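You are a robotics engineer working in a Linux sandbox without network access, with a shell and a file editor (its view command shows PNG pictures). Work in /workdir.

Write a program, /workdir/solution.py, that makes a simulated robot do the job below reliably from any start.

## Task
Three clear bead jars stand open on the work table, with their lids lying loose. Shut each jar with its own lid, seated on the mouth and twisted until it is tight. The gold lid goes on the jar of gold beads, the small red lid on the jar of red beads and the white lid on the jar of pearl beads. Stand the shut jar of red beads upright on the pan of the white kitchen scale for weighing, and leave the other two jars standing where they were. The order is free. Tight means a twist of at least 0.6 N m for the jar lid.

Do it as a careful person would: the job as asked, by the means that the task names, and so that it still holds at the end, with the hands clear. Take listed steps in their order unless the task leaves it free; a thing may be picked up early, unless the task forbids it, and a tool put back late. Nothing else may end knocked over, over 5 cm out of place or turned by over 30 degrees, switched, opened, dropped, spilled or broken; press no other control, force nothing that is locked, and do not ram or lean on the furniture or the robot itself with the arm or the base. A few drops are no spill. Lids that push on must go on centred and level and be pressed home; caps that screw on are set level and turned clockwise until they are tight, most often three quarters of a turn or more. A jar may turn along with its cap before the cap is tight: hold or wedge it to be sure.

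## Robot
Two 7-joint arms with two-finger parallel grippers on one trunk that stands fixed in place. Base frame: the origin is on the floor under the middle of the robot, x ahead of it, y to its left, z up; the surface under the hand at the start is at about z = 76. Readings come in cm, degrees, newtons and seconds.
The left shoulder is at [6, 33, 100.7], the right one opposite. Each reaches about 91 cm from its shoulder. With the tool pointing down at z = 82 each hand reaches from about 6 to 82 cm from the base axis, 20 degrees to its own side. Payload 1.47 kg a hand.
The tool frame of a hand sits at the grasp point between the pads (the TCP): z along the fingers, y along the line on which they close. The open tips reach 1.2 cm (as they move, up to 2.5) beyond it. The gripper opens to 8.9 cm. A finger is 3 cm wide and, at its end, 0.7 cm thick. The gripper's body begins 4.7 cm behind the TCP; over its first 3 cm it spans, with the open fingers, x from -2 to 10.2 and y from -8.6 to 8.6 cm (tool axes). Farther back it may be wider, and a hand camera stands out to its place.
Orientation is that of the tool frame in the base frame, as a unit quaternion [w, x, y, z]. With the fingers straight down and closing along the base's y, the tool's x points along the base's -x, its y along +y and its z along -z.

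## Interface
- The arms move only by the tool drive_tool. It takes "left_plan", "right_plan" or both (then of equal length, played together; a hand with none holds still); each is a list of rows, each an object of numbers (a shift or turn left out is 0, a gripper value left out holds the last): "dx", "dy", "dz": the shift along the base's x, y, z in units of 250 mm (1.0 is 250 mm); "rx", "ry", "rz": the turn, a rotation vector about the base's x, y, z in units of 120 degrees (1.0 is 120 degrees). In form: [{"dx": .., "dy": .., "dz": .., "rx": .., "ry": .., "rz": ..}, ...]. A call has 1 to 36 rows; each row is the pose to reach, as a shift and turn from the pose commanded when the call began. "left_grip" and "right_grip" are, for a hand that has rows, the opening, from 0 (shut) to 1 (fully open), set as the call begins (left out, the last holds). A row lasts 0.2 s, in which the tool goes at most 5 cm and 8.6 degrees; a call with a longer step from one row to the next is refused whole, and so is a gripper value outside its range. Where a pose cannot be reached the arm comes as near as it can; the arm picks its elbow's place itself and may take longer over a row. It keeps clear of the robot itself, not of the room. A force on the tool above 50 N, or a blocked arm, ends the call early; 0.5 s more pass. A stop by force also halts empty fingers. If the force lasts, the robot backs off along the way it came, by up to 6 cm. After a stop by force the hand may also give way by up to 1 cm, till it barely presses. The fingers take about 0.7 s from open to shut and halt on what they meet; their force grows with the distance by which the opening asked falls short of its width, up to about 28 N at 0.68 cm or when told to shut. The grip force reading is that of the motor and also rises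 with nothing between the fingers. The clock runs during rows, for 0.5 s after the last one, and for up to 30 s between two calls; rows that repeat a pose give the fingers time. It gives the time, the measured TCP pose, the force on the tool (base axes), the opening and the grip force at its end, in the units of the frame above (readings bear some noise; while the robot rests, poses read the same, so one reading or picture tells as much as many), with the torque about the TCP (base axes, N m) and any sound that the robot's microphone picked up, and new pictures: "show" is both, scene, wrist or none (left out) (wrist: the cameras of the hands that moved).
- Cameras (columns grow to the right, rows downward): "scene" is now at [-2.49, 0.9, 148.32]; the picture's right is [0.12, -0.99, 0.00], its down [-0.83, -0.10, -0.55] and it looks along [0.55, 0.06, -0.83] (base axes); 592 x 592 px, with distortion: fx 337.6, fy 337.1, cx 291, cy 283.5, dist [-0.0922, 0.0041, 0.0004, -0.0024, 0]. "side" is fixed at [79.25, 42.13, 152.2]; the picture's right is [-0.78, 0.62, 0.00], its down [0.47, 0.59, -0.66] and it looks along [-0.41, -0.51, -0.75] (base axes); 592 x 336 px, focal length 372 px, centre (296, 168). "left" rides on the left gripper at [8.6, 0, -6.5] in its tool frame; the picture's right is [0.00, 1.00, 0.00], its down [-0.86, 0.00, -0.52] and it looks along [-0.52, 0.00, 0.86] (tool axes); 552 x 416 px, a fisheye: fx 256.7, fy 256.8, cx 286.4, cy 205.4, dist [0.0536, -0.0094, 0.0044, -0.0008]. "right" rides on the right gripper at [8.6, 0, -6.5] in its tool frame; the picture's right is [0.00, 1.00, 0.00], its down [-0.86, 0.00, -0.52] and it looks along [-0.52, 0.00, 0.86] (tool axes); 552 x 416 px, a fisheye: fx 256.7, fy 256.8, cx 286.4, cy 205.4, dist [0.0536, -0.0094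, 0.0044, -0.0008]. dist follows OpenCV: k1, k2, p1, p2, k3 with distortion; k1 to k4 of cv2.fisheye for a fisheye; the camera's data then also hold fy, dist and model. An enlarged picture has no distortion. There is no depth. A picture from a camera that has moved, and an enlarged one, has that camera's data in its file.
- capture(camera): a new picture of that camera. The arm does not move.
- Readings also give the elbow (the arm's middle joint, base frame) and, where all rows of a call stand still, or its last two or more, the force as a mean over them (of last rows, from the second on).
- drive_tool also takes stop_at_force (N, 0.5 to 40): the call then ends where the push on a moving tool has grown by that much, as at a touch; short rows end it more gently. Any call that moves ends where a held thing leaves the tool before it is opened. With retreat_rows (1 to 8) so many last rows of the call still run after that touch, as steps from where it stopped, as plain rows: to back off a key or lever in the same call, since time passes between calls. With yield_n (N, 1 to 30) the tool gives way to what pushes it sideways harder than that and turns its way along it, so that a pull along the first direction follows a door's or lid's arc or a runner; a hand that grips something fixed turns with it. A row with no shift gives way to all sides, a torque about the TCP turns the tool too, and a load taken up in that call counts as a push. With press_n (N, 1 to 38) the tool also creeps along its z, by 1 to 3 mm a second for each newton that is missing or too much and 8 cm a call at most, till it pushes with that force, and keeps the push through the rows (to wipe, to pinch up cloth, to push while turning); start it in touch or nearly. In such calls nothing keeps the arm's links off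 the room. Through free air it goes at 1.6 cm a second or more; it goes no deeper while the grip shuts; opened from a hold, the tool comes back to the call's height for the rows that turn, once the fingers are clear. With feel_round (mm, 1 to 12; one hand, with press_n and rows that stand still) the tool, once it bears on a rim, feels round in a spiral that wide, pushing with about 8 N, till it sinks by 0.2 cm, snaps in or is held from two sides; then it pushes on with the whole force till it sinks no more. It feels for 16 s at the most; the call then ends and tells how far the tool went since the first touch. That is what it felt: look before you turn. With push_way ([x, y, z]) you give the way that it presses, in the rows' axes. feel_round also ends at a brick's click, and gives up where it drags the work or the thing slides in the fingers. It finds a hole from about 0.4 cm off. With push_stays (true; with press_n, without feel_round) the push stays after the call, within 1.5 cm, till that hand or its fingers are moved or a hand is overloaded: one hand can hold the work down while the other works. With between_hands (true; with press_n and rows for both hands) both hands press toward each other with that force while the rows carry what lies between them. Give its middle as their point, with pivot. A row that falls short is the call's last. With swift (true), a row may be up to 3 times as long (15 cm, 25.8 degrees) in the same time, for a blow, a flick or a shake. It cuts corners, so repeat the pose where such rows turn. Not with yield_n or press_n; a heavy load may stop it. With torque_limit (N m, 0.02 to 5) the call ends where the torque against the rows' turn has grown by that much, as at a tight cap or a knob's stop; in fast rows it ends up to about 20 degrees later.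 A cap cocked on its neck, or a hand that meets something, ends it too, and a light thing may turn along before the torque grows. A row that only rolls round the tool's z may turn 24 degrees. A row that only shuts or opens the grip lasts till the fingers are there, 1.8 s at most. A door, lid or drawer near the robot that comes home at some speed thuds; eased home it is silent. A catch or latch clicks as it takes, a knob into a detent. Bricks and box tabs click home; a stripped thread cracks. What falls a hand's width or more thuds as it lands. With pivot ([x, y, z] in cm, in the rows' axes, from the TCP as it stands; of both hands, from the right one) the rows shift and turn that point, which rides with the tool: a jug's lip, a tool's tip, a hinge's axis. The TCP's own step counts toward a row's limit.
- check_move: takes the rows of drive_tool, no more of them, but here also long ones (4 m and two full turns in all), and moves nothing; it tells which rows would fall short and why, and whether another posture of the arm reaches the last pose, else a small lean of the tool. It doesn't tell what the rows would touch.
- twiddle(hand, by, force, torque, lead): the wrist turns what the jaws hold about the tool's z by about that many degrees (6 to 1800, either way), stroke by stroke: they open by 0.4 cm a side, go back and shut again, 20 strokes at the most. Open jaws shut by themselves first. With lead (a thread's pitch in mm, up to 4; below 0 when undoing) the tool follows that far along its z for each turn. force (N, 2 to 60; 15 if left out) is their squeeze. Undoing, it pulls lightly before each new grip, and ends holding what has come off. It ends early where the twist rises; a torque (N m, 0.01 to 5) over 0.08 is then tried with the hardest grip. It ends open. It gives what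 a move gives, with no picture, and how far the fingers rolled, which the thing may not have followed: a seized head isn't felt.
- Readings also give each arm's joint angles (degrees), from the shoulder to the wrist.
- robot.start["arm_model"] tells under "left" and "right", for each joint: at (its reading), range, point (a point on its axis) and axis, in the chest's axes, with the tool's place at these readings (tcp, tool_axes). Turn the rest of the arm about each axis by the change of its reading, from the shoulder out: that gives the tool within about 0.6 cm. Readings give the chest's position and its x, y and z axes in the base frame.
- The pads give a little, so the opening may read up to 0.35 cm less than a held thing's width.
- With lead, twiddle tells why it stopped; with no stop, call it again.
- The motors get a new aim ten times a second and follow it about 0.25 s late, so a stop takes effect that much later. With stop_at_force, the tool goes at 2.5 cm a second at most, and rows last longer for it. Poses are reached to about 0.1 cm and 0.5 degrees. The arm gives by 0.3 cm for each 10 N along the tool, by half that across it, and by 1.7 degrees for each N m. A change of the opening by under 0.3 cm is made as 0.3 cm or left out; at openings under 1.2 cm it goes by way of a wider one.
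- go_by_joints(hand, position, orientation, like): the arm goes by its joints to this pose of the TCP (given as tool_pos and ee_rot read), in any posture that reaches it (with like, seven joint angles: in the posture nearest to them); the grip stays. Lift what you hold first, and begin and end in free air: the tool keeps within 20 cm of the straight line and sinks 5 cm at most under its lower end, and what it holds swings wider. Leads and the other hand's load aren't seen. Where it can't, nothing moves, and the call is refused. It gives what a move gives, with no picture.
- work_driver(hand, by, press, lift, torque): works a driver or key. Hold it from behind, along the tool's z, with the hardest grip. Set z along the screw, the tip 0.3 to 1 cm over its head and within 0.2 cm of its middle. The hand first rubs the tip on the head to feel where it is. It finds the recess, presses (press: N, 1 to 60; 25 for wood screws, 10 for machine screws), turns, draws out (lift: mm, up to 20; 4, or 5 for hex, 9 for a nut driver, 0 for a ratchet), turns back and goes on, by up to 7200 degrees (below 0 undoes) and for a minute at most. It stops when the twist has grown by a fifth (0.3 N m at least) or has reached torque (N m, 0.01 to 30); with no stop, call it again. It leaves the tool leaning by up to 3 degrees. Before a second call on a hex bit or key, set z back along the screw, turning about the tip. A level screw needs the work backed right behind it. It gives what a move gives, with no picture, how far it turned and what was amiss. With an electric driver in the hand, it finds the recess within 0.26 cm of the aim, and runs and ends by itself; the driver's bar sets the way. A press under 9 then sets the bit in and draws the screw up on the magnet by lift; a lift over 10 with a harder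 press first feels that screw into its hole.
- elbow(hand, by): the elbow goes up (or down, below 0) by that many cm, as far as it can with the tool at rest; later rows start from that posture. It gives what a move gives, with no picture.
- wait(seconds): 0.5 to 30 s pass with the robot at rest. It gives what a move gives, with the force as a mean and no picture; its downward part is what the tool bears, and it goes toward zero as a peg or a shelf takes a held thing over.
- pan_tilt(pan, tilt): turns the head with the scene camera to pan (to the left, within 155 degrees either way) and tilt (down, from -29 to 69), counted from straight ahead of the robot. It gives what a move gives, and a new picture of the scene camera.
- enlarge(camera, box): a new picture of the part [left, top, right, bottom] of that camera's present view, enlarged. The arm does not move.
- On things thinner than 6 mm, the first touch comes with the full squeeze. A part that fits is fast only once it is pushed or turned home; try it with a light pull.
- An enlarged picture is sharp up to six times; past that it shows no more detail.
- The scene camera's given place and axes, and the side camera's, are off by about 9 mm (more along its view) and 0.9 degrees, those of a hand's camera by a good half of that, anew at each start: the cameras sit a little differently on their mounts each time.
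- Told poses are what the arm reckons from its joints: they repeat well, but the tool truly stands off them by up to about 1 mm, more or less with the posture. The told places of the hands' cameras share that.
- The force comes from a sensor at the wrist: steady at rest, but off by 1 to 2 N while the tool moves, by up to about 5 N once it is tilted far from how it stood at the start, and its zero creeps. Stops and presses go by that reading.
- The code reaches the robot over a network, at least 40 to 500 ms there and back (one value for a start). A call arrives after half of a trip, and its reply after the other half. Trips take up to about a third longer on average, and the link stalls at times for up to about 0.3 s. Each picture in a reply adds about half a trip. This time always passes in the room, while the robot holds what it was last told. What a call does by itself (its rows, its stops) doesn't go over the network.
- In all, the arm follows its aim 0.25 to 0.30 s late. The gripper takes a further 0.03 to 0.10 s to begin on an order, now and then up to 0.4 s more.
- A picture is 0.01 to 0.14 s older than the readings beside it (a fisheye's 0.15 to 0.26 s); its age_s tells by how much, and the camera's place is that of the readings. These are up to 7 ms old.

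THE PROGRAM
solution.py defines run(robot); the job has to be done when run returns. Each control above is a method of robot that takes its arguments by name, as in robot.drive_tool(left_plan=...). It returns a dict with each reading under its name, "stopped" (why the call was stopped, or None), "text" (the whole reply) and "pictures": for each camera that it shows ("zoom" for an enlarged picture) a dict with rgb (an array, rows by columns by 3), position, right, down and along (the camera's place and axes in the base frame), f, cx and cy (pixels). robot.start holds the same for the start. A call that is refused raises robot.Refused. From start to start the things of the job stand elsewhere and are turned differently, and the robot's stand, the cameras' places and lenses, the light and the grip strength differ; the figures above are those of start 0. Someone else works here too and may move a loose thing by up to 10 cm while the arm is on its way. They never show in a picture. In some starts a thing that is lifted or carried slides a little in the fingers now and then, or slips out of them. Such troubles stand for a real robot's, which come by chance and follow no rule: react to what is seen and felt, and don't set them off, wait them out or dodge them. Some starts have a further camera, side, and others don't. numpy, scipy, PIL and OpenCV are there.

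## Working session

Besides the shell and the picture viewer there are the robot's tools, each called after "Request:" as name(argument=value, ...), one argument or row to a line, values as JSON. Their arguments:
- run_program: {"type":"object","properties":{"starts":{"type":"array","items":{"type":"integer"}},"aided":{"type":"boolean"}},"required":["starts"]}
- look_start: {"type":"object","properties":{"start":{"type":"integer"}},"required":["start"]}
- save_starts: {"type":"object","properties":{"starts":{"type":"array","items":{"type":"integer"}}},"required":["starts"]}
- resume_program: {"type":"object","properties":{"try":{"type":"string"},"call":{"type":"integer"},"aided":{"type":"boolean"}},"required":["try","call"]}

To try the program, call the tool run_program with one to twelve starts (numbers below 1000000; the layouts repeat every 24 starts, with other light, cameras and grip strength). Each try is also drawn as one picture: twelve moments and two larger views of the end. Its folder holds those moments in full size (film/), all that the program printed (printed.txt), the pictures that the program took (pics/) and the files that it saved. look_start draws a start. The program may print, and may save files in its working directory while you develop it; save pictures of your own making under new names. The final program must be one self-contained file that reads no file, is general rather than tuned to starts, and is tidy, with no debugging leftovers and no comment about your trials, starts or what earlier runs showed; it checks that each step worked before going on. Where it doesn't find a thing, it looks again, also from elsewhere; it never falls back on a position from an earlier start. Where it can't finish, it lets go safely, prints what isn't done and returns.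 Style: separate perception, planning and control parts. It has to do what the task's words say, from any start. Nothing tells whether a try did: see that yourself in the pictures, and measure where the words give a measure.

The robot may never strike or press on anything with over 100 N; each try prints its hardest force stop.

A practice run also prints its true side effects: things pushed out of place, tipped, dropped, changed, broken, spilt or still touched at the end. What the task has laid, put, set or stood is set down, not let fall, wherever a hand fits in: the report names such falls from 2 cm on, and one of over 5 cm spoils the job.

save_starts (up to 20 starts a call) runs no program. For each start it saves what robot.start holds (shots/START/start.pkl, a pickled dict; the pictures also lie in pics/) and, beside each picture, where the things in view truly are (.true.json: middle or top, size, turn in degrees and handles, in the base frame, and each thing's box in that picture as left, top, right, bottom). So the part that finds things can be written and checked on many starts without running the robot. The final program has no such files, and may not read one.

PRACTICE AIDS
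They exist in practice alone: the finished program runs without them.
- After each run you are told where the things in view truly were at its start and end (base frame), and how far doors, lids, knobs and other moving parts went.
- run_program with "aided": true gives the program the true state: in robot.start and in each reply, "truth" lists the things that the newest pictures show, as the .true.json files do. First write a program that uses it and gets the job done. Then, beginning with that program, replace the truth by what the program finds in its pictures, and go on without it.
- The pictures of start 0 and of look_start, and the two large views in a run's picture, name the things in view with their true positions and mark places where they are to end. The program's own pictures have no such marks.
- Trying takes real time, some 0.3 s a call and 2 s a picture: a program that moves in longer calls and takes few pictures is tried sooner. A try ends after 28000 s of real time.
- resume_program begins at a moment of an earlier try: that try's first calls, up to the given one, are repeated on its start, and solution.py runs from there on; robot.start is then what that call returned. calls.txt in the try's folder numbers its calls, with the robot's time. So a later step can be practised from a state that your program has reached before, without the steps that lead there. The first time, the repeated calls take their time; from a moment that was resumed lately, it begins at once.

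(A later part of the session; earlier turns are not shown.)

```bash
cd /workdir; cat src/c_planning.py
```

```text
# ======================================================================================
# Planning. A pose is (x, y, z, heading, pitch) of the TCP; costs are infinite where
# a pose is out of reach or touches something, and grow as its room shrinks.
# ======================================================================================

PARKED = {"left": np.array([38.0, 47.0, 106.0, -100.0, 90.0]), "right": np.array([38.0, -47.0, 106.0, 100.0, 90.0])}
TRAVEL_Z = 98.0
OPEN_FOR = {"jar": 7.3, "lid": 6.4}
OPEN_TO_REGRIP = 5.6
SIDE_GRIPS = ((13.0, 4.8, 0.0), (14.0, 5.6, 1.0))  # pitch, height over the jar's foot, cost
STROKES = ((30, -30, 0.0), (15, -40, 0.3), (40, -15, 0.3), (20, -20, 0.8), (0, -35, 1.2), (35, 0, 1.2))
CARRY_COST = 8.0


def other_hand(hand):
    return HANDS[1 - HANDS.index(hand)]


def make_poses(points, z, heading, pitch):
    points = np.asarray(points, float)
    return np.stack(np.broadcast_arrays(points[..., 0], points[..., 1], z, heading, pitch), -1).astype(float)


def raised(poses, z):
    return make_poses(poses, z, poses[..., 3], poses[..., 4])


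def top_grip(kind, foot, heading, pitch):
    """The pose for taking a jar or a lid from above, with the fingers straight down or leaning."""
    sine, cosine = np.sin(np.radians(pitch)), np.cos(np.radians(pitch))
    height = 6.3 if kind == "jar" else 0.2 + fingertip_length(2 * LID_RADIUS) * sine + 1.55 * cosine
    return make_poses(foot[:2] - 1.5 * np.asarray(cosine)[..., None] * unit(heading), foot[2] + height, heading, pitch)


def side_grip(foot, heading, pitch, height):
    """The pose for holding a jar still, with its mouth left free."""
    return make_poses(foot[:2] - 1.0 * unit(heading), foot[2] + height, heading, pitch)


def load_spheres(kind, feet):
    """Balls that cover a carried jar or lid."""
    ring = unit(np.arange(0, 360, 45.0))
    balls = [(*(1.7 * way), 0.65, 0.65) for way in ring]
    if kind == "jar":
        balls = [(*(1.9 * way), 0.9, 0.9) for way in ring] + [(0, 0, 3.0, 2.8), (0, 0, 6.4, 2.8)]
    return np.array(balls) + np.c_[feet, np.zeros(len(feet))][:, None]


def gap_between(balls, others):
    """For each set of balls, its distance from the other arm. Finger may come close to finger."""
    squares = (balls[..., :3] ** 2).sum(-1)[..., None] + (others[:, :3] ** 2).sum(1) - 2 * balls[..., :3] @ others[:, :3].T
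    gaps = np.sqrt(np.maximum(squares, 0)) - balls[..., 3:] - others[:, 3]
    gaps[..., :FINGER_BALLS, :FINGER_BALLS] += 1.5
    return gaps.min((-2, -1))


def pinch(room, least):
    return np.where(room < least, np.inf, 4.0 * np.maximum(1 - (room - least) / 1.5, 0) ** 2)


@dataclass
class Carry:
    """Take a thing from above and set it down elsewhere, without turning it."""
    cost: float
    hand: str
    thing: tuple
    grip: np.ndarray
    route: np.ndarray
    goal: np.ndarray


@dataclass
class Capping:
    """Hold a jar with one hand and screw its lid on with the other, in strokes between two headings."""
    cost: float
    hand: str
    colour: str
    hold: np.ndarray
    stroke: tuple
    grip: np.ndarray = None
    route: np.ndarray = None


class Planner:
    def __init__(self, arms):
        self.arms = arms
        self.parked = {hand: self.postures(hand, PARKED[hand][None])[0][0] for hand in HANDS}
        self.setbacks = []

    def unwound(self, hand, poses):
        """The poses with headings between which the wrist can turn without passing its stop."""
        outward = bearing(poses[..., :2] - self.arms[hand].shoulder[:2])
        return make_poses(poses, poses[..., 2], outward + wrap(poses[..., 3] - outward), poses[..., 4])

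    def postures(self, hand, poses):
        """Joint angles for the poses, and which are in reach. A level hand needs a rolled forearm."""
        arm = self.arms[hand]
        aside = wrap(poses[:, 3] - bearing(poses[:, :2] - arm.shoulder[:2])) * arm.axes[0, 2]
        roll = np.where(poses[:, 4] < 40, np.sign(aside) * 100.0, 0.0)
        return arm.inverse(poses[:, :3], tool_frame(poses[:, 3], poses[:, 4]), roll)

    def resting(self, hand):
        return self.arms[hand].spheres(self.parked[hand], OPEN_FOR["jar"])[0]

    def assess(self, table, hand, poses, opening, without, other, load=None):
        """The cost of each pose, given the balls of the other arm and of any load."""
        arm, shape, poses = self.arms[hand], poses.shape[:-1], poses.reshape(-1, 5)
        joints, reached = self.postures(hand, poses)
        balls = arm.spheres(joints, opening)
        reached &= (balls[:, FINGER_BALLS:, 2] - balls[:, FINGER_BALLS:, 3]).min(1) > TABLE_Z + 0.2
        if load is not None:
            balls = np.concatenate([balls, load], 1)
        to_limits = np.minimum(joints - arm.limits[:, 0], arm.limits[:, 1] - joints).min(1)
        cost = np.maximum(1 - to_limits / 20, 0) + 2 * np.maximum(1 - (joints[:, 3] - 40) / 15, 0)
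        cost += np.maximum(1 - np.abs(joints[:, 5]) / 20, 0) * np.abs(np.sin(np.radians(joints[:, 4]))) * 6
        cost += pinch(table.room(balls, without).min(1), 0.3) + pinch(gap_between(balls, other), 0.3)
        cost += 4.0 * np.clip(1.0 - table.room_in_clutter(balls).min(1), 0, 4)
        return np.where(reached, cost, np.inf).reshape(shape)

    def assess_descent(self, table, hand, poses, opening, without, other):
        """The cost of coming straight down onto each pose from the travelling height."""
        column = np.stack([raised(poses, z) for z in np.linspace(poses[..., 2], TRAVEL_Z, 4)])
        return self.assess(table, hand, column, opening, without, other).max(0)

    def swing_is_clear(self, table, hand, start, end, other):
        """Whether the arm can go straight from one posture to another."""
        balls = self.arms[hand].spheres(np.linspace(start, end, 20), OPEN_FOR["jar"])
        return table.room(balls).min() > 2.0 and gap_between(balls, other).min() > 1.0

    def shyness(self, what, hand, headings):
        """An extra cost for going about something in a way that has already failed."""
        return sum(6.0 * (np.abs(wrap(headings - heading)) < 20) for failed, by, heading in self.setbacks
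                   if (failed, by) == (what, hand))

    def route(self, table, hand, thing, start, end, lifts, other):
        """Cost and poses of the best level way for a held thing, at the first lift that has a good one."""
        start, end = self.unwound(hand, start), self.unwound(hand, end)
        steps = max(2, int(distance(start[:2], end[:2]) / 1.6))
        along = (end[:2] - start[:2]) / steps
        across = 1.6 * unit(bearing(along) + 90)
        rows, columns = np.meshgrid(np.arange(-7, steps + 8), np.arange(-13, 14), indexing="ij")
        places = (start[:2] + rows[..., None] * along + columns[..., None] * across).reshape(-1, 2)
        share = distance(places, start[:2]) / (distance(places, start[:2]) + distance(places, end[:2]) + 1e-9)
        cells = np.arange(rows.size).reshape(rows.shape)
        first, last = cells[7, 13], cells[7 + steps, 13]
        pairs = ((cells[1:], cells[:-1]), (cells[:, 1:], cells[:, :-1]),
                 (cells[1:, 1:], cells[:-1, :-1]), (cells[1:, :-1], cells[:-1, 1:]))
        one, two = (np.concatenate([pair[side].ravel() for pair in pairs]) for side in (0, 1))
        best = np.inf, None
        for number, lift in enumerate(lifts):
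            poses = make_poses(places, start[2] + lift, start[3] + share * (end[3] - start[3]), start[4])
            load = load_spheres(thing[0], poses[:, :3] - start[:3] + table.feet[thing])
            costs = self.assess(table, hand, poses, 2 * SIZES[thing[0]][0], [thing], other, load)
            weights = distance(places[one], places[two]) * (1 + costs[one] + costs[two])
            usable = np.isfinite(weights)
            graph = sparse.coo_matrix((weights[usable], (one[usable], two[usable])), (rows.size,) * 2)
            lengths, before = csgraph.dijkstra(graph, directed=False, indices=first, return_predecessors=True)
            if np.isfinite(lengths[last]):
                path = [last]
                while path[-1] != first:
                    path.append(before[path[-1]])
                cost = lengths[last] / 40 + 0.5 * costs[path].max() + 1.5 * number
                if cost < best[0]:
                    way = poses[path[::-1]]
                    way[1:-1] = (way[:-2] + 2 * way[1:-1] + way[2:]) / 4
                    best = cost, way
            if best[0] < 1.5 * (number + 2):
                break
        return best

    def carry(self, table, thing, goal):
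        """The best way to bring a jar or a lid to that foot point, or None."""
        kind, foot = thing[0], table.feet[thing]
        headings, pitches = (a.ravel() for a in np.meshgrid(np.arange(-180, 180, 10.0), [90.0, 80.0, 70.0, 60.0, 50.0]))
        takes, puts = top_grip(kind, foot, headings, pitches), top_grip(kind, goal, headings, pitches)
        options = []
        for hand in HANDS:
            other = self.resting(other_hand(hand))
            costs = sum(self.assess_descent(table, hand, poses, OPEN_FOR[kind], [thing], other) for poses in (takes, puts))
            costs = costs + (90 - pitches) / 15 + self.shyness(thing, hand, headings)
            costs[np.abs(self.unwound(hand, takes)[:, 3] - self.unwound(hand, puts)[:, 3]) > 1] = np.inf
            options += [(costs[n], hand, n) for n in np.flatnonzero(np.isfinite(costs))]
        lifts = (3.0,) if max(goal[2], foot[2]) > TABLE_Z + 1 else (1.3, 3.2)
        if kind == "lid":
            lifts = (3.2, 11.0)
        best = None
        for cost, hand, n in sorted(options)[:8]:
            if best and best.cost < cost + 2.0:
                break
            extra, route = self.route(table, hand, thing, takes[n], puts[n], lifts, self.resting(other_hand(hand)))
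            if cost + extra < (best.cost if best else np.inf):
                best = Carry(cost + extra, hand, thing, takes[n], route, goal)
        return best

    def holds(self, table, colour, hand):
        """The ways to hold a jar where it stands while `hand` screws, best first."""
        jar, lid, holder = ("jar", colour), ("lid", colour), other_hand(hand)
        foot, headings = table.feet[jar], np.arange(-130, 131, 10.0)
        screwing_z = top_grip("lid", foot, 0.0, 90.0)[2] + SHUT_JAR_HEIGHT - LID_HEIGHT
        poses = np.concatenate([side_grip(foot, headings, pitch, height) for pitch, height, _ in SIDE_GRIPS])
        costs = self.assess_descent(table, holder, poses, OPEN_FOR["jar"], [jar], self.resting(hand))
        costs += np.repeat([grip[2] for grip in SIDE_GRIPS], len(headings)) + self.shyness(jar, holder, poses[:, 3])
        turns = np.array([np.linspace(first, last, 4) for first, last, _ in STROKES])
        options = []
        for n in np.argsort(costs)[:min(8, np.isfinite(costs).sum())]:
            middle = self.unwound(hand, make_poses(foot, 0.0, poses[n, 3], 90.0))[3]
            screwing = make_poses(foot, screwing_z + np.array([0.0, 3.0])[:, None, None], middle + turns, 90.0)
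            extra = self.assess(table, hand, screwing, OPEN_TO_REGRIP, [jar, lid], self.holding(holder, poses[n]))
            extra[np.abs(self.unwound(hand, screwing)[..., 3] - screwing[..., 3]) > 1] = np.inf
            extra = extra.max((0, 2)) + [stroke[2] for stroke in STROKES]
            if np.isfinite(extra.min()):
                stroke = tuple(middle + turns[np.argmin(extra), [0, -1]])
                options.append(Capping(costs[n] + extra.min(), hand, colour, poses[n], stroke))
        return sorted(options, key=lambda option: option.cost)

    def holding(self, hand, pose):
        return self.arms[hand].spheres(self.postures(hand, pose[None])[0], 2 * JAR_RADIUS)[0]

    def with_lid(self, table, plan):
        """The plan with a way to fetch the lid while the jar is held, or None."""
        hand, lid = plan.hand, ("lid", plan.colour)
        other = self.holding(other_hand(hand), plan.hold)
        grips = self.unwound(hand, top_grip("lid", table.feet[lid], np.arange(-180, 180, 10.0), 90.0))
        over_jar = top_grip("lid", table.feet["jar", plan.colour], np.mean(plan.stroke), 90.0)
        costs = self.assess_descent(table, hand, grips, OPEN_FOR["lid"], [lid], other)
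        costs += np.abs(grips[:, 3] - over_jar[3]) / 120 + self.shyness(lid, hand, grips[:, 3])
        for n in np.argsort(costs)[:min(3, np.isfinite(costs).sum())]:
            above = self.postures(hand, raised(grips[[n]], TRAVEL_Z))[0][0]
            if self.swing_is_clear(table, hand, self.parked[hand], above, other):
                extra, route = self.route(table, hand, lid, grips[n], over_jar, (11.0, 15.0, 20.0), other)
                if route is not None:
                    return replace(plan, cost=plan.cost + costs[n] + extra, grip=grips[n], route=route)
        return None

    def capping(self, table, colour):
        """The best way to shut a jar where it stands, or None. If the lid has to be brought
        nearer first, the plan has no grip."""
        options = []
        for hand in HANDS:
            holds = self.holds(table, colour, hand)
            options += [replace(plan, cost=plan.cost + CARRY_COST + 4.0) for plan in holds[:1]]
            for plan in holds[:4]:
                if plan.cost + 1.5 < min(option.cost for option in options):
                    options += filter(None, [self.with_lid(table, plan)])
        return min(options, key=lambda option: option.cost, default=None)

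    def shift(self, table, thing, colour):
        """Cost and carry of moving a thing to where a jar can then be shut most easily, or None."""
        foot, spots = table.feet[thing], table.free_spots(thing)
        spots = spots[distance(spots, foot) > 3.0]
        prospects = []
        for spot in spots[np.argsort(distance(spots, foot))]:
            if any(distance(spot, tried) < 5.0 for _, tried in prospects):
                continue
            plan = self.capping(table.with_thing_at(thing, spot), colour)
            prospects.append((plan.cost + distance(spot, foot) / 10 if plan else np.inf, spot))
            if min(cost for cost, _ in prospects) < 3.5 + distance(spot, foot) / 10:
                break
        trips = 2 if thing[0] == "jar" and thing[1] != "red" and thing[1] not in table.homes else 1
        for cost, spot in sorted(prospects, key=lambda prospect: prospect[0])[:5]:
            carry = self.carry(table, thing, spot) if np.isfinite(cost) else None
            if carry:
                return cost + trips * CARRY_COST + 0.3 * carry.cost, carry
        return None

    def next_step(self, table):
        """What to do next: a Capping, a Carry, or None if nothing more can be done."""
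        for colour in table.shut & set(table.homes):
            carry = ("jar", colour) in table.feet and self.carry(table, ("jar", colour), table.homes[colour])
            if carry:
                return carry
        waiting = [c for c in COLOURS if c not in table.shut and {("jar", c), ("lid", c)} <= set(table.feet)]
        plans = {colour: self.capping(table, colour) for colour in waiting}
        options = [(plan.cost, plan) for plan in plans.values() if plan and plan.grip is not None]
        if min((cost for cost, _ in options), default=np.inf) > CARRY_COST + 4.0:
            if "red" in table.shut and ("jar", "red") in table.feet and table.scale and not table.red_is_on_pan():
                carry = self.carry(table, ("jar", "red"), table.pan())
                if carry:
                    return carry
            for colour, plan in plans.items():
                things = [("jar", colour)] + ([("lid", colour)] if plan and plan.grip is None else [])
                options += filter(None, [self.shift(table, thing, colour) for thing in things])
        return min(options, key=lambda option: option[0], default=(None, None))[1]
```

```bash
cd /workdir; cat src/d_control.py src/e_job.py
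```

```text
# ======================================================================================
# Control
# ======================================================================================

LOOKOUTS = (((48, 16, 100, -175), (60, 8, 100, -50), (58, 22, 100, 95)),
            ((40, 8, 102, -90), (52, 36, 100, -120), (44, 28, 104, 130), (62, 14, 102, 20)))
TIGHT_TWIST, ENOUGH_TWIST = 0.8, 0.66
THREAD_PITCH = 0.3


class Setback(Exception):
    """A step hasn't worked out. `blame` names the way of going about it that should be shunned."""

    def __init__(self, message, blame=None):
        super().__init__(message)
        self.blame = blame


class Rig:
    """The robot's controls in terms of poses. It keeps the newest readings and each hand's aim."""

    def __init__(self, robot, planner):
        self.robot, self.planner, self.readings = robot, planner, robot.start
        self.aims = {hand: self.placement(hand) for hand in HANDS}
        self.mounts, self.zooms = {}, []

    def read(self, hand, name):
        return np.array(self.readings[f"{hand}_{name}"], float)

    def placement(self, hand):
        return self.read(hand, "tool_pos"), Rotation.from_quat(np.roll(self.read(hand, "ee_rot"), -1)).as_matrix()

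    def as_pose(self, hand, position, frame):
        pitch = np.degrees(np.arctan2(-frame[2, 2], frame[2, 0]))
        return self.planner.unwound(hand, np.r_[position, bearing(frame[:, 1]) + 90, pitch])

    def pose(self, hand):
        return self.as_pose(hand, *self.placement(hand))

    def aim(self, hand):
        return self.as_pose(hand, *self.aims[hand])

    def balls(self, hand):
        return self.planner.arms[hand].spheres(self.read(hand, "joint angles"), self.read(hand, "grip_width"))[0]

    def call(self, control, **arguments):
        try:
            reply = getattr(self.robot, control)(**arguments)
        except self.robot.Refused as refusal:
            raise Setback(f"{control} was refused: {refusal}") from refusal
        if "left_tool_pos" in reply:
            self.readings = reply
        return reply

    def travel(self, hand, pose):
        """Go by the joints, through free air."""
        frame = tool_frame(pose[3], pose[4])
        reply = self.call("go_by_joints", hand=hand, position=pose[:3].tolist(),
                          orientation=np.roll(Rotation.from_matrix(frame).as_quat(), 1).tolist(),
                          like=self.planner.postures(hand, pose[None])[0][0].tolist())
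        self.aims[hand] = self.placement(hand) if reply["stopped"] else (pose[:3], frame)
        if distance(self.read(hand, "tool_pos"), pose[:3]) > 1.0:
            raise Setback(f"the {hand} hand didn't get through: {reply['stopped']}")

    def drive(self, hand, poses, **options):
        """One call of drive_tool with a row for each pose. Gives why it stopped, if it did."""
        position, frame = self.aims[hand]
        frames = tool_frame(poses[:, 3], poses[:, 4])
        turns = np.degrees(Rotation.from_matrix(frames @ frame.T).as_rotvec())
        rows = [dict(zip(("dx", "dy", "dz", "rx", "ry", "rz"), row))
                for row in np.c_[(poses[:, :3] - position) / 25, turns / 120].tolist()]
        stopped = self.call("drive_tool", **{f"{hand}_plan": rows}, **options)["stopped"]
        astray = stopped or "press_n" in options or distance(self.read(hand, "tool_pos"), poses[-1, :3]) > 0.6
        self.aims[hand] = self.placement(hand) if astray else (poses[-1, :3], frames[-1])
        return stopped

    def glide(self, hand, poses, step=1.5, turn=6.0, rest=0, **options):
        """Pass through the poses in rows of at most that many cm and degrees. Gives why it stopped, if it did."""
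        way = self.planner.unwound(hand, np.vstack([self.aim(hand), poses]))
        legs = np.maximum(distance(way[1:, :3], way[:-1, :3]) / step, distance(way[1:, 3:], way[:-1, 3:]) / turn)
        clock = np.r_[0.0, np.cumsum(legs + 1e-6)]
        ticks = np.r_[np.linspace(0, clock[-1], int(np.ceil(clock[-1])) + 1)[1:], [clock[-1]] * rest]
        rows = np.stack([np.interp(ticks, clock, column) for column in way.T], 1)
        for part in np.array_split(rows, (len(rows) + 35) // 36):
            stopped = self.drive(hand, part, **options)
            if stopped:
                return stopped
        return None

    def move(self, hand, poses, **options):
        """A glide that has to get to its end."""
        stopped = self.glide(hand, poses, **options)
        if stopped or distance(self.read(hand, "tool_pos"), np.atleast_2d(poses)[-1, :3]) > 0.6:
            raise Setback(f"the {hand} hand didn't get through: {stopped}")

    def grip(self, hand, opening):
        """Open or shut the fingers. Gives their width."""
        self.drive(hand, self.aim(hand)[None], **{f"{hand}_grip": opening / FULL_OPENING})
        return self.read(hand, "grip_width")

    def holds(self, hand, kind):
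        return abs(self.read(hand, "grip_width") - 2 * SIZES[kind][0]) < 0.35 and self.read(hand, "finger_force") > 8

    def view(self, camera, box=None):
        """A new picture of that camera, or of a part of what it sees."""
        if box is None:
            picture = self.call("capture", camera=camera)["pictures"][camera]
        else:
            picture = self.call("enlarge", camera=camera, box=box)["pictures"]["zoom"]
        return self.as_view(picture, camera)

    def as_view(self, picture, camera):
        view = View(picture, camera, np.concatenate([self.balls(hand) for hand in HANDS]))
        view.correct(self.mounts.get(camera, np.zeros(6)))
        return view

    def scene_views(self):
        """The left and the right half of the work area, enlarged from the head's camera."""
        if not self.zooms:
            view = self.as_view(self.call("pan_tilt", pan=0, tilt=46)["pictures"]["scene"], "scene")
            for middle in view.project(np.array([[57.0, 20.0, 80.0], [57.0, -20.0, 80.0]])):
                self.zooms.append([int(v) for v in np.r_[middle - 0.31 * view.lens["f"], middle + 0.31 * view.lens["f"]]])
        return [self.view("scene", box) for box in self.zooms]

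    def lookout_views(self, lookouts):
        """Pictures of each hand's camera from these places, mirrored for the right hand."""
        views = []
        for hand, side in zip(HANDS, (1, -1)):
            for x, y, z, heading in lookouts:
                self.travel(hand, np.array([x, side * y, z, side * heading, 90.0]))
                self.call("wait", seconds=0.5)
                views.append(self.view(hand))
            self.travel(hand, PARKED[hand])
        return views


class Screwing:
    """Set a lid, which `hand` holds over a jar, on its mouth and turn it tight."""

    def __init__(self, rig, plan, foot):
        self.rig, self.hand, self.holder, self.colour = rig, plan.hand, other_hand(plan.hand), plan.colour
        self.first, self.last = plan.stroke
        self.foot, self.held_at = foot, rig.read(self.holder, "tool_pos")
        self.collar, _ = fit_outline(rig.view(self.holder), "collar", self.colour,
                                     foot + [0, 0, COLLAR_HEIGHT], reach=0.6, depth=0.8)
        self.axis, self.seat_z, self.turned = None, None, 0.0

    def measure_lid(self, expected):
        """Where the holding hand's camera sees the lid's top, counted from the jar's foot."""
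        origin = self.collar - [0, 0, COLLAR_HEIGHT] + self.rig.read(self.holder, "tool_pos") - self.held_at
        top, fit = fit_outline(self.rig.view(self.holder), "lid from the side", self.colour, origin + expected,
                               reach=0.9, depth=0.9)
        return top - origin, fit

    def seat(self):
        """Centre the lid over the mouth and lower it till it sinks over the neck."""
        rig, hand = self.rig, self.hand
        on_rim = top_grip("lid", self.foot + [0, 0, JAR_HEIGHT], rig.aim(hand)[3], 90.0)
        for _ in range(5):
            rig.glide(hand, on_rim + [0, 0, 0.6, 0, 0], step=0.8, rest=1, stop_at_force=6)
            resting = np.array([0, 0, JAR_HEIGHT + LID_HEIGHT])
            top, fit = self.measure_lid(resting + rig.pose(hand)[:3] - on_rim[:3])
            on_rim[:3] = rig.pose(hand)[:3] + resting - top
            rig.move(hand, on_rim + [0, 0, 0.3, 0, 0])
            rig.glide(hand, on_rim - [0, 0, 1.2, 0, 0], step=0.25, stop_at_force=3)
            if rig.pose(hand)[2] > on_rim[2] - 0.35:
                rig.drive(hand, np.tile(rig.aim(hand), (2, 1)), press_n=6, feel_round=3)
            if not rig.holds(hand, "lid"):
                raise Setback("the lid has left the fingers")
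            if rig.pose(hand)[2] < on_rim[2] - 0.35:
                self.axis, self.seat_z = rig.pose(hand)[:2], rig.pose(hand)[2]
                return
        raise Setback("the lid doesn't go over the jar's neck")

    def pose_at(self, heading, push=0.0):
        """The hand's pose at that heading, as deep as the thread has drawn the lid by now."""
        return make_poses(self.axis, self.seat_z - THREAD_PITCH * min(self.turned, 290) / 360 - push, heading, 90.0)

    def turn_to(self, heading, push, **options):
        start = self.rig.pose(self.hand)[3]
        deeper = THREAD_PITCH * (start - heading) / 360
        stopped = self.rig.glide(self.hand, self.pose_at(heading, push + deeper), **options)
        self.turned += start - self.rig.pose(self.hand)[3]
        return stopped

    def twist(self):
        return self.rig.read(self.hand, "wrist_torque")[2]

    def regrip(self):
        """Let go of the lid, turn back and take it again. Gives the twist that the empty hand reads."""
        self.rig.grip(self.hand, OPEN_TO_REGRIP)
        self.rig.move(self.hand, self.pose_at(self.first, -0.05), turn=8.0)
        idle = self.twist()
        self.rig.grip(self.hand, 0.0)
        if not self.rig.holds(self.hand, "lid"):
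            raise Setback("the lid isn't between the fingers")
        return idle

    def run_down(self):
        """Turn the lid clockwise in strokes till it begins to bind."""
        self.rig.move(self.hand, self.pose_at(self.rig.aim(self.hand)[3], 0.12))
        while not self.turn_to(self.last, 0.08, turn=5.0, torque_limit=0.25):
            if self.turned > 600:
                raise Setback("the thread doesn't take")
            self.regrip()

    def tighten(self):
        """Inch the lid on till the twist is well over what is asked, or the grip can give no more."""
        best, strained = 0.0, 0.0
        for _ in range(3):
            idle, twist = self.regrip(), 0.0
            while self.rig.aim(self.hand)[3] > self.last + 1.0:
                step = np.clip((TIGHT_TWIST - twist) / 0.06, 2.0, 6.0)
                self.turn_to(self.rig.aim(self.hand)[3] - step, 0.0, turn=3.0, rest=1)
                twist = self.twist() - idle
                best, strained = max(best, twist), strained + step * (twist > 0.55)
                if best >= TIGHT_TWIST or strained > 16.0 and best >= ENOUGH_TWIST:
                    return best
        raise Setback(f"the twist stays at {best:.2f} N m")


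# ======================================================================================
# The job
# ======================================================================================

class Job:
    MOST_STEPS = 24

    def __init__(self, robot):
        chest = np.array(robot.start["chest position"], float)
        self.planner = Planner({hand: Arm(robot.start["arm_model"][hand], chest) for hand in HANDS})
        self.rig = Rig(robot, self.planner)
        self.table = Table()
        self.wary = True

    def undone(self):
        table = self.table
        parts = [f"the {colour} lid isn't screwed on" for colour in COLOURS if colour not in table.shut]
        parts += [f"the jar for the {colour} lid isn't back in its place" for colour in table.homes]
        if not table.red_is_on_pan():
            parts.append("the jar of red beads isn't on the scale")
        return parts

    def survey(self, thorough=False):
        """Find everything on the table, from further lookouts if something is missing."""
        rig, table = self.rig, self.table
        before, views = table.feet, rig.scene_views()
        for lookouts in LOOKOUTS:
            views += rig.lookout_views(lookouts)
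            rig.mounts = rig.mounts or find_mounts(table, views)
            table.scale = find_scale(table, views)
            table.feet = find_things(table, views)
            if table.scale and len(table.feet) == len(table.things()) and not thorough:
                break
        table.map_clutter(views)
        self.wary = any(distance(foot, before.get(thing, 0.0)) > 1.0 for thing, foot in table.feet.items())

    def look_closely(self, hand, thing):
        """Where the thing under that hand is exactly. Neither it nor anything else may have been moved."""
        table, view = self.table, self.rig.view(hand)
        foot = find_near(view, table, thing)
        if foot is None:
            raise Setback(f"the {thing[1]} {thing[0]} isn't where it was")
        views = self.rig.scene_views()
        for other, place in find_things(table, views).items():
            if self.wary and other != thing and 2.0 < distance(place, table.feet.get(other, place)) < 13.0:
                raise Setback(f"the {other[1]} {other[0]} has been moved")
        return foot

    def take(self, hand, thing, grip):
        """Come down on a thing from above and shut the fingers on it. Gives the pose at which they hold it."""
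        rig, kind = self.rig, thing[0]
        try:
            rig.travel(hand, raised(grip, TRAVEL_Z))
            rig.move(hand, raised(grip, grip[2] + (11.5 if kind == "lid" else 8.7)), rest=1,
                     **{f"{hand}_grip": OPEN_FOR[kind] / FULL_OPENING})
            foot = self.look_closely(hand, thing)
            grip = grip + np.r_[foot - self.table.feet[thing], 0, 0]
            self.table.feet[thing] = foot
            rig.move(hand, [raised(grip, rig.aim(hand)[2] - 1.0), grip], step=0.5, stop_at_force=7)
            rig.grip(hand, 0.0)
            if not rig.holds(hand, kind):
                raise Setback(f"the fingers haven't got the {thing[1]} {kind}")
        except Setback as setback:
            setback.blame = (thing, hand, grip[3])
            raise
        return grip

    def bring(self, hand, thing, route):
        """Lift what the hand holds and take it along the route."""
        rig = self.rig
        rig.move(hand, raised(rig.aim(hand), route[0, 2]), step=1.0)
        rig.move(hand, route[1:], step=1.4, turn=5.0)
        if not rig.holds(hand, thing[0]):
            raise Setback(f"the {thing[1]} {thing[0]} has left the fingers")

    def set_down(self, hand, pose):
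        """Lower what the hand holds till it bears, which should be at about that pose."""
        rig = self.rig
        rig.move(hand, raised(pose, rig.aim(hand)[2]))
        if not rig.glide(hand, raised(pose, pose[2] - 0.8), step=0.35, stop_at_force=4):
            raise Setback("nothing bears what the hand sets down")

    def withdraw(self, hand, opening):
        """Let go, rise straight up and park the hand."""
        rig = self.rig
        if distance(rig.read(hand, "tool_pos"), PARKED[hand][:3]) < 2.0:
            return
        if abs(rig.read(hand, "grip_width") - opening) > 0.3:
            rig.grip(hand, opening)
        rig.glide(hand, raised(rig.aim(hand), max(TRAVEL_Z, rig.aim(hand)[2])), step=2.0)
        rig.travel(hand, PARKED[hand])

    def carry(self, plan):
        rig, table, hand, thing = self.rig, self.table, plan.hand, plan.thing
        try:
            grip = self.take(hand, thing, plan.grip)
            start = table.feet[thing]
            if thing[0] == "jar" and thing[1] != "red":
                table.homes.setdefault(thing[1], start)
            self.bring(hand, thing, plan.route)
            self.set_down(hand, grip + np.r_[plan.goal - start, 0, 0])
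            table.feet[thing] = plan.goal
            rig.grip(hand, OPEN_FOR[thing[0]])
            rig.move(hand, raised(rig.aim(hand), rig.aim(hand)[2] + (11.5 if thing[0] == "lid" else 8.7)), rest=1)
            table.feet[thing] = self.look_closely(hand, thing)
            if thing[0] == "jar" and distance(table.feet[thing], table.homes.get(thing[1], 0.0)) < 1.5:
                del table.homes[thing[1]]
        finally:
            self.withdraw(hand, OPEN_FOR[thing[0]])

    def cap(self, plan):
        rig, table, hand, holder = self.rig, self.table, plan.hand, other_hand(plan.hand)
        jar, lid = ("jar", plan.colour), ("lid", plan.colour)
        try:
            self.take(holder, jar, plan.hold)
            screwing = Screwing(rig, plan, table.feet[jar])
            try:
                self.take(hand, lid, plan.grip)
                self.bring(hand, lid, plan.route)
                screwing.seat()
                screwing.run_down()
                twist = screwing.tighten()
                rig.grip(hand, OPEN_TO_REGRIP)
                rig.move(hand, screwing.pose_at(np.mean(plan.stroke), -0.05))
            finally:
                self.withdraw(hand, OPEN_TO_REGRIP)
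            top, fit = screwing.measure_lid(np.array([0, 0, SHUT_JAR_HEIGHT]))
            print(f"The {plan.colour} lid is on: turned {screwing.turned:.0f} degrees, to {twist:.2f} N m.")
            table.shut.add(plan.colour)
            del table.feet[lid]
        finally:
            self.withdraw(holder, OPEN_FOR["jar"])

    def work(self):
        for hand in HANDS:
            self.rig.travel(hand, PARKED[hand])
            self.rig.grip(hand, OPEN_FOR["jar"])
        self.survey()
        stuck = False
        for _ in range(self.MOST_STEPS):
            if not self.undone():
                return
            step = self.planner.next_step(self.table)
            if step is None:
                if stuck:
                    return
                self.survey(thorough=True)
            else:
                try:
                    (self.cap if isinstance(step, Capping) else self.carry)(step)
                    self.wary = True
                except Setback as setback:
                    print(f"Looking again, as {setback}.")
                    self.survey()
                    if setback.blame and not self.wary:
                        self.planner.setbacks.append(setback.blame)
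            stuck = step is None


def run(robot):
    job = Job(robot)
    try:
        job.work()
    except Setback as setback:
        print(f"Giving up, as {setback}.")
    undone = job.undone()
    print("Not done: " + "; ".join(undone) + "." if undone else "All three jars are shut, and the red one is on the scale.")
```

```bash
cd /workdir; cat dev/t_hover.py dev/hover_data.py dev/hook.py dev/data.py dev/build.sh dev/t_find.py dev/seats.py dev/brief.py; nproc; ls; ls runs 2>/dev/null | tail -30
```

```text
exec(open('/workdir/dev/hover_data.py').read())
P=dict(rt=2.25,rc=2.25,zc=0.0,rb=2.3,h=1.3,cr=2.17,ct=0.14)
def outline(kind, centre, eye):
    radial = at_height(unit(np.arange(0, 360, 2.0)), 0.0)
    near = radial @ (eye - centre) > LID_RADIUS
    if kind == "collar": points = centre + P['cr'] * radial
    else:
        points = centre + np.where(near[:,None],P['rc']*radial-[0,0,P['zc']],P['rt'] * radial)
        near=np.roll(near,-np.argmin(near)); radial2=np.roll(radial,-np.argmin(radial @ (eye - centre) > LID_RADIUS),0)
        points=np.r_[points,centre + P['rb'] * radial2[near] - [0, 0, P['h']]]; radial=np.r_[radial,radial2[near]]
    across = np.cross(np.cross([0, 0, 1.0], radial), eye - points)
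    across /= np.linalg.norm(across, axis=1, keepdims=True)
    if kind == "collar":
        return np.r_[points + P['ct'] * across, points - P['ct'] * across], np.r_[across, -across]
    return points, across
def fit_outline(view, kind, colour, centre, reach=0.4, depth=0.0):
    centre = np.array(centre, float)
    pixel = view.pixel_size(centre)
    for blur, steps in ((max(reach / 10, pixel), 12), (max(0.03, 0.7 * pixel), 8), (max(0.015, 0.7 * pixel), 6)):
        points, across = outline(kind, centre, view.eye)
        offsets = np.arange(-90, 91) * (1.5 * reach + 0.5 * depth + 4 * blur) / 90
        spacing = offsets[1] - offsets[0]
        values, shown = view.sample(points[:, None] + offsets[:, None] * across[:, None])
        values = ndimage.uniform_filter1d(values, 5, axis=0)[::2]; across=across[::2]
        falls = -ndimage.gaussian_filter1d(values, blur / spacing, axis=1, order=1) * 2.5 * blur / spacing
        edges = falls[..., COLOURS.index(colour)] if kind == "collar" else np.linalg.norm(falls, axis=2)
        edges = np.maximum(edges, 0)
        edges = edges/(edges+15) if SOFT else edges/(edges.max(1, keepdims=True) + 8.0)
        ways = np.array([[reach, 0, 0], [0, reach, 0], depth * (centre - view.eye) / distance(centre, view.eye)])
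        shares = np.linspace(-1, 1, 2 * steps + 1)
        shifts = np.array(list(itertools.product(shares, shares, shares if depth else [0.0]))) @ ways
        columns = shifts @ across.T / spacing + 90
        rows = np.broadcast_to(np.arange(len(across)), columns.shape)
        scores = ndimage.map_coordinates(edges, [rows, columns], order=1).mean(1)
        centre += shifts[np.argmax(scores)]
        reach, depth = reach / 3, depth / 3
    return centre, float(scores.max())
C=[c for c in cases(sorted(glob.glob('/workdir/runs/01[45]_*'))) if c['looks'] and c['looks'][0]['true'] is not None and c['looks'][0]['true'][4]<20]
def bench(show=True):
    E=[];ims=[]
    for c in C:
        k=c['looks'][0]; u=unit(c['heading']); A=np.array([[*u,0],[-u[1],u[0],0],[0,0,1]])
        v=c.setdefault('v',None) or pic_view(c['run'],c['collar_pic']); c['v']=v
        col,f=fit_outline(v,'collar',c['colour'],c['guess'],0.6,0.8)
        w=c.setdefault('w',None) or pic_view(c['run'],k['pic']); c['w']=w
        exp=k['tcp'][:3]-[0,0,1.28]+col-c['guess']
        top,g=fit_outline(w,'lid from the side',c['colour'],exp,0.9,0.9)
        true=k['true'][:3]+[0,0,0.66]-np.r_[c['jar'][:2],83.45]
        e=A@(top-col-true); E.append(np.r_[e,A@(col-np.r_[c['jar'][:2],83.45])])
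        if show: print(c['run'][-6:],c['colour'][0],'err',e,'fit %.2f %.2f'%(f,g),'collar',E[-1][3:],'prior err',A@(exp-col-true))
        ims.append(overlay(w,[outline('lid',top,w.eye)[0][::3]],c['guess']+[0,0,1.9],half=110,zoom=1))
    E=np.array(E); print(SOFT,P,'median',np.median(E,0),'sd',E.std(0)); return ims
if __name__=='__main__':
    SOFT=True; bench(False)
    SOFT=False; ims=bench(); montage(ims,'/tmp/m.png',6,1.0,labels=['']*len(ims))
# collects (collar picture, hover picture, ...) from traces
exec(open('/workdir/dev/data.py').read())
def vec(t): return np.array([float(x) for x in t.replace(',',' ').split()])
def cases(runs):
    out=[]
    for run in runs:
        L=open(run+'/trace.txt').read().split('\n')
        pics=sorted((f for f in os.listdir(run+'/pics') if f.endswith(('left.png','right.png')) and not f.startswith('000_')),key=lambda f:int(f.split('_')[0]))
        caps=[i for i,l in enumerate(L) if re.match(r'\d+ capture (left|right)',l)]
        name=dict(zip(caps,pics)); cur=None
        for i,l in enumerate(L):
            if 'next_step CAP' in l: colour=l.split()[3]; heading=vec(re.search(r'hold \[([^]]*)\]',l).group(1))[3]; cur=None
            if i in name and i+1<len(L) and '# fit_outline collar' in L[i+1] and 'find_near' not in L[i+2]:
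                tr=[vec(t) for t in re.findall(r"\('(?:red|gold|pearl)', ([^)]*)\)",l)]
                guess=vec(re.search(r'from \[([^]]*)\]',L[i+1]).group(1))
                cur=dict(run=run,colour=colour,heading=heading,collar_pic=name[i],guess=guess,jar=min(tr,key=lambda t:distance(t[:2],guess[:2]))[:3] if tr else None,looks=[],seat=None); out.append(cur)
            if cur and i in name and i+1<len(L) and '# fit_outline lid' in L[i+1] and 'find_near' not in L[i+2]:
                prev=[x for x in L[i-3:i] if ' drive ' in x or 'go_by' in x][-1]
                tcp=vec(re.search(r'\} \[([^]]*)\]',prev).group(1))
                tr=[vec(t) for t in re.findall(r"\('jar', ([^)]*)\)",l)]; tr=[t for t in tr if t[2]>80 and distance(t[:2],cur['guess'][:2])<3]
                cur['looks'].append(dict(pic=name[i],tcp=tcp,true=tr[0] if tr else None,final='go_by' in prev))
            if cur and '# seat' in l: cur['seat']=np.r_[vec(re.search(r'\[([^]]*)\]',l).group(1)),float(l.split(' z ')[1].split()[0])]
    return out


# ---- practice logging (not part of the final program) ----
import json as _json, time as _time
_LOG = open("trace.txt", "w")
def _say(*a):
    print(*a, file=_LOG, flush=True)
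def _truth(reply):
    return [(t["name"].split()[0], *t["centre"], t.get("yaw"), t.get("tilt")) for t in reply.get("truth") or []
            if "centre" in t and ("jar" in t["name"] or t["name"] == "kitchen scale")]
_call = Rig.call
_N = [0]
def _logged(self, control, **a):
    _N[0] += 1
    try:
        r = _call(self, control, **a)
    except Setback as e:
        _say(_N[0], control, "REFUSED", e); raise
    h = a.get("hand") or ("left" if "left_plan" in a else "right" if "right_plan" in a else None)
    if h:
        o = other_hand(h)
        opts = {k: (round(v, 2) if isinstance(v, float) else v) for k, v in a.items() if not isinstance(v, (list, str))}
        snd = [l for l in r["text"].split("\n") if "sound" in l.lower() or "hear" in l.lower()]
        _say(_N[0], "t%.1f" % r["t"], control[:5], h[0], len(a.get(h + "_plan", [])), opts, self.pose(h).round(2), "F", r[h + "_wrist_force"], "T", r[h + "_wrist_torque"],
             "w", r[h + "_grip_width"], r[h + "_finger_force"], "q", np.round(r[h + "_joint angles"]).astype(int), "| o", r[o + "_tool_pos"], r[o + "_wrist_force"], (r["stopped"] or "")[:110], snd or "")
    else:
        _say(_N[0], control, a.get("camera", ""), _truth(r) if a.get("camera") != "scene" else "")
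    return r
Rig.call = _logged
def _wrap(owner, name, show):
    inner = owner[name] if isinstance(owner, dict) else getattr(owner, name)
    def outer(*a, **k):
        t = _time.process_time(); r = inner(*a, **k); text = show(r, *a, **k)
        if text: _say("  #", name, text, "[%.1fs]" % (_time.process_time() - t))
        return r
    owner.__setitem__(name, outer) if isinstance(owner, dict) else setattr(owner, name, outer)
np.set_printoptions(suppress=True, precision=2, linewidth=250)
_G = globals()
_wrap(_G, "find_things", lambda r, *a: " ".join("%s%s%s" % (k[0][0], k[1][0], v) for k, v in r.items()))
_wrap(_G, "find_scale", lambda r, *a: str(r))
_wrap(_G, "find_mounts", lambda r, *a: _json.dumps({k: v.round(5).tolist() for k, v in r.items()}))
_wrap(_G, "find_near", lambda r, v, t, th, **k: "%s %s believed %s" % (th, r, t.feet[th]))
_wrap(_G, "fit_outline", lambda r, v, kind, c, centre, **k: "%s %s %s from %s" % (kind, r[0], round(r[1], 2), centre) if v.pixel_size(r[0]) < 0.05 else "")
def _plan(p, *a):
    if isinstance(p, Carry):
        return "CARRY %s %s grip %s goal %s cost %.1f lift %.1f" % (p.thing, p.hand, p.grip, p.goal, p.cost, p.route[0, 2] - p.grip[2])
    return "CAP %s %s hold %s stroke %s grip %s cost %.1f lift %.1f" % (p.colour, p.hand, p.hold, np.round(p.stroke), p.grip, p.cost, p.route[0, 2] - p.grip[2]) if p else "NONE"
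_wrap(Planner, "next_step", _plan)
_wrap(Screwing, "measure_lid", lambda r, *a: "%s %.2f" % r)
_wrap(Screwing, "seat", lambda r, self: "%s %s z %.2f heading %.0f" % (self.colour, self.axis, self.seat_z, self.rig.pose(self.holder)[3]))
import json,glob,pickle,os,re,sys,time
for f in sorted(glob.glob('/workdir/src/*.py')): exec(compile(open(f).read(),f,'exec'))
sys.path.insert(0,'/workdir/dev')
from camlib import load
from montage import montage
np.set_printoptions(suppress=True,precision=2,linewidth=200)
RUNS=sorted(glob.glob('/workdir/runs/01[23]_start*'),key=lambda p:int(p.split('start')[1]))
def truth_of(s):
    th={}
    for f in glob.glob(f'/workdir/shots/{s%24}/pics/*.true.json'):
        for t in json.load(open(f))['things']:
            if 'centre' in t or 'top' in t: th[t['name']]=t
    S=np.array(th['kitchen scale']['centre'][:2]) if 'kitchen scale' in th else np.array(th['kitchen scale pan']['top'][:2])-[1.8,0]
    o=S-[49,-27]
    T={('jar',c):np.array(th[n+' bead jar']['centre'][:2]) for c,n in (('red','red'),('gold','gold'),('white','pearl'))}
    T.update({('lid','white'):o+[46,14],('lid','gold'):o+[57,26],('lid','red'):o+[67,-21]})
    return T,S
def load_run(path):
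    s=int(path.split('start')[1]); L=json.load(open(path+'/log.json'))
    arms={h:Arm(L[0]['arm_model'][h],np.array(L[0]['chest position'])) for h in HANDS}
    files=[f for f in sorted(glob.glob(path+'/pics/*.png')) if '/000_' not in f and 'scene' not in f]
    views=[]
    for f,rec in zip(files,[L[1],L[1]]+L[2:]):
        balls=np.concatenate([arms[h].spheres(np.array(rec[h+'_joint angles']),rec[h+'_grip_width'])[0] for h in HANDS])
        p=load(f); v=View(p,rec['tag'],balls); v.rgb=p['rgb']; v.file=f; views.append(v)
    return s,views,arms,L
def trace_mounts(run):
    for l in open(run+'/trace.txt'):
        if 'find_mounts' in l: return {k:np.array(v) for k,v in json.loads(l[l.index('{'):l.rindex('}')+1]).items()}
def pic_view(run,name,cam=None):
    p=load(run+'/pics/'+name); cam=cam or name.split('_')[1][:-4]
    v=View(p,cam,np.zeros((0,4))); v.correct(trace_mounts(run)[cam]); v.rgb=p['rgb']; return v
def overlay(v,pts_list,centre,half=110,zoom=3):
    c=v.project(np.array(centre,float)); x0,y0=int(c[0]-half),int(c[1]-half)
    M=np.float32([[zoom,0,-x0*zoom+(zoom-1)/2],[0,zoom,-y0*zoom+(zoom-1)/2]])
    im=cv2.warpAffine(np.ascontiguousarray(v.rgb[...,::-1]),M,(2*half*zoom,2*half*zoom),flags=cv2.INTER_CUBIC)
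    for pts,col in zip(pts_list,[(0,255,0),(255,0,255),(255,128,0),(0,0,255)]):
        for q in v.project(pts): cv2.circle(im,tuple(np.int32((q@M[:,:2].T+M[:,2])*16)),20,col,-1,cv2.LINE_AA,4)
    return im
#!/bin/sh
cd /workdir
if [ "$1" = final ]; then cat src/*.py > solution.py; else cat src/*.py dev/hook.py > solution.py; fi
python3 -m pyflakes solution.py 2>/dev/null | head; python3 -c "import ast;ast.parse(open('/workdir/solution.py').read())"
exec(open('/workdir/dev/data.py').read())
for path in RUNS:
    s,views,arms,L=load_run(path); T,S=truth_of(s); t=time.time()
    table=Table(); find_mounts(table,views); t1=time.time()
    table.scale=find_scale(table,views); t2=time.time(); F=find_things(table,views); t3=time.time()
    table.feet=F
    G=find_things(table,views[:2])
    print(s,'err',np.array([distance(F[k][:2],T[k]) if k in F else -1 for k in table.things()]),'scene',np.array([distance(G[k][:2],T[k]) if k in G else -1 for k in table.things()]),'scale',table.scale[0]-S,'%.1f'%table.scale[1],find_scale(table,views[:2]) is not None,'t %.1f %.1f %.1f'%(t1-t,t2-t1,t3-t2),flush=True)
import sys,re,glob
for run in sys.argv[1:]:
    L=open(run+'/trace.txt').read().split('\n'); print('==',run); n=0
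    for i,l in enumerate(L):
        if 'next_step' in l:
            n+=1
            if n>4: break
            print(l[13:150])
        if '# fit_outline collar' in l and 'capture' in L[i-1]: print('   collar',l[22:95])
        if '# measure_lid' in l:
            cap=[x for x in L[i-2:i] if 'capture' in x][0]
            lids=[t for t in re.findall(r"\('jar', ([^)]*)\)",cap) if float(t.split(',')[2])>80]
            prev=[x for x in L[i-4:i] if ' drive ' in x or 'go_by' in x][-1]
            print('   call',cap.split()[0],'lid',l[15:45],'tcp',re.search(r'\} (\[[^]]*\])',prev).group(1)[:24],'true',lids)
            for x in L[i+2:i+4]:
                if 'stop_at_force\': 3' in x or 'feel_round' in x: print('        ','feel' if 'feel_round' in x else 'down',re.search(r'\} (\[[^]]*\])',x).group(1)[:24],x.split(']')[-1][19:60])
        if '# seat' in l: print('   SEAT',l[8:70])
import sys,re
# brief.py run from to : compact trace lines by call number
run,a,b=sys.argv[1],int(sys.argv[2]),int(sys.argv[3]); n=0
for l in open(run+'/trace.txt'):
    m=re.match(r'(\d+) ',l); n=int(m.group(1)) if m else n
    if not a<=n<=b or 'enlarge' in l or ' wait' in l: continue
    if '-s' in sys.argv and m and 'stopped' not in l and 'REFUSED' not in l and '[\'' not in l: continue
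    l=re.sub(r' q \[[^]]*\]','',l) if '-q' not in sys.argv else l
    l=re.sub(r'\| o \[[^]]*\] \[[^]]*\]','',l) if '-o' not in sys.argv else l
    l=re.sub(r' +',' ',l).replace('stopped in row','STOP').replace("stop_at_force","saf").replace("'",'').replace(', ',',').replace('the force on the tool changed by as much as was asked','touch')
    print(l.strip()[:int(sys.argv[4]) if len(sys.argv)>4 and sys.argv[4].isdigit() else 170])
2
dev
pics
runs
shots
solution.py
src
start0
006_start2
007_start2
008_start2
009_start2
010_start2
011_start3
011_start8
012_start0
012_start1
012_start2
012_start3
013_start10
013_start11
013_start13
013_start16
013_start19
013_start20
013_start22
013_start4
013_start5
013_start7
013_start8
013_start9
014_start1
015_start0
015_start2
015_start3
015_start4
015_start5
015_start7
```

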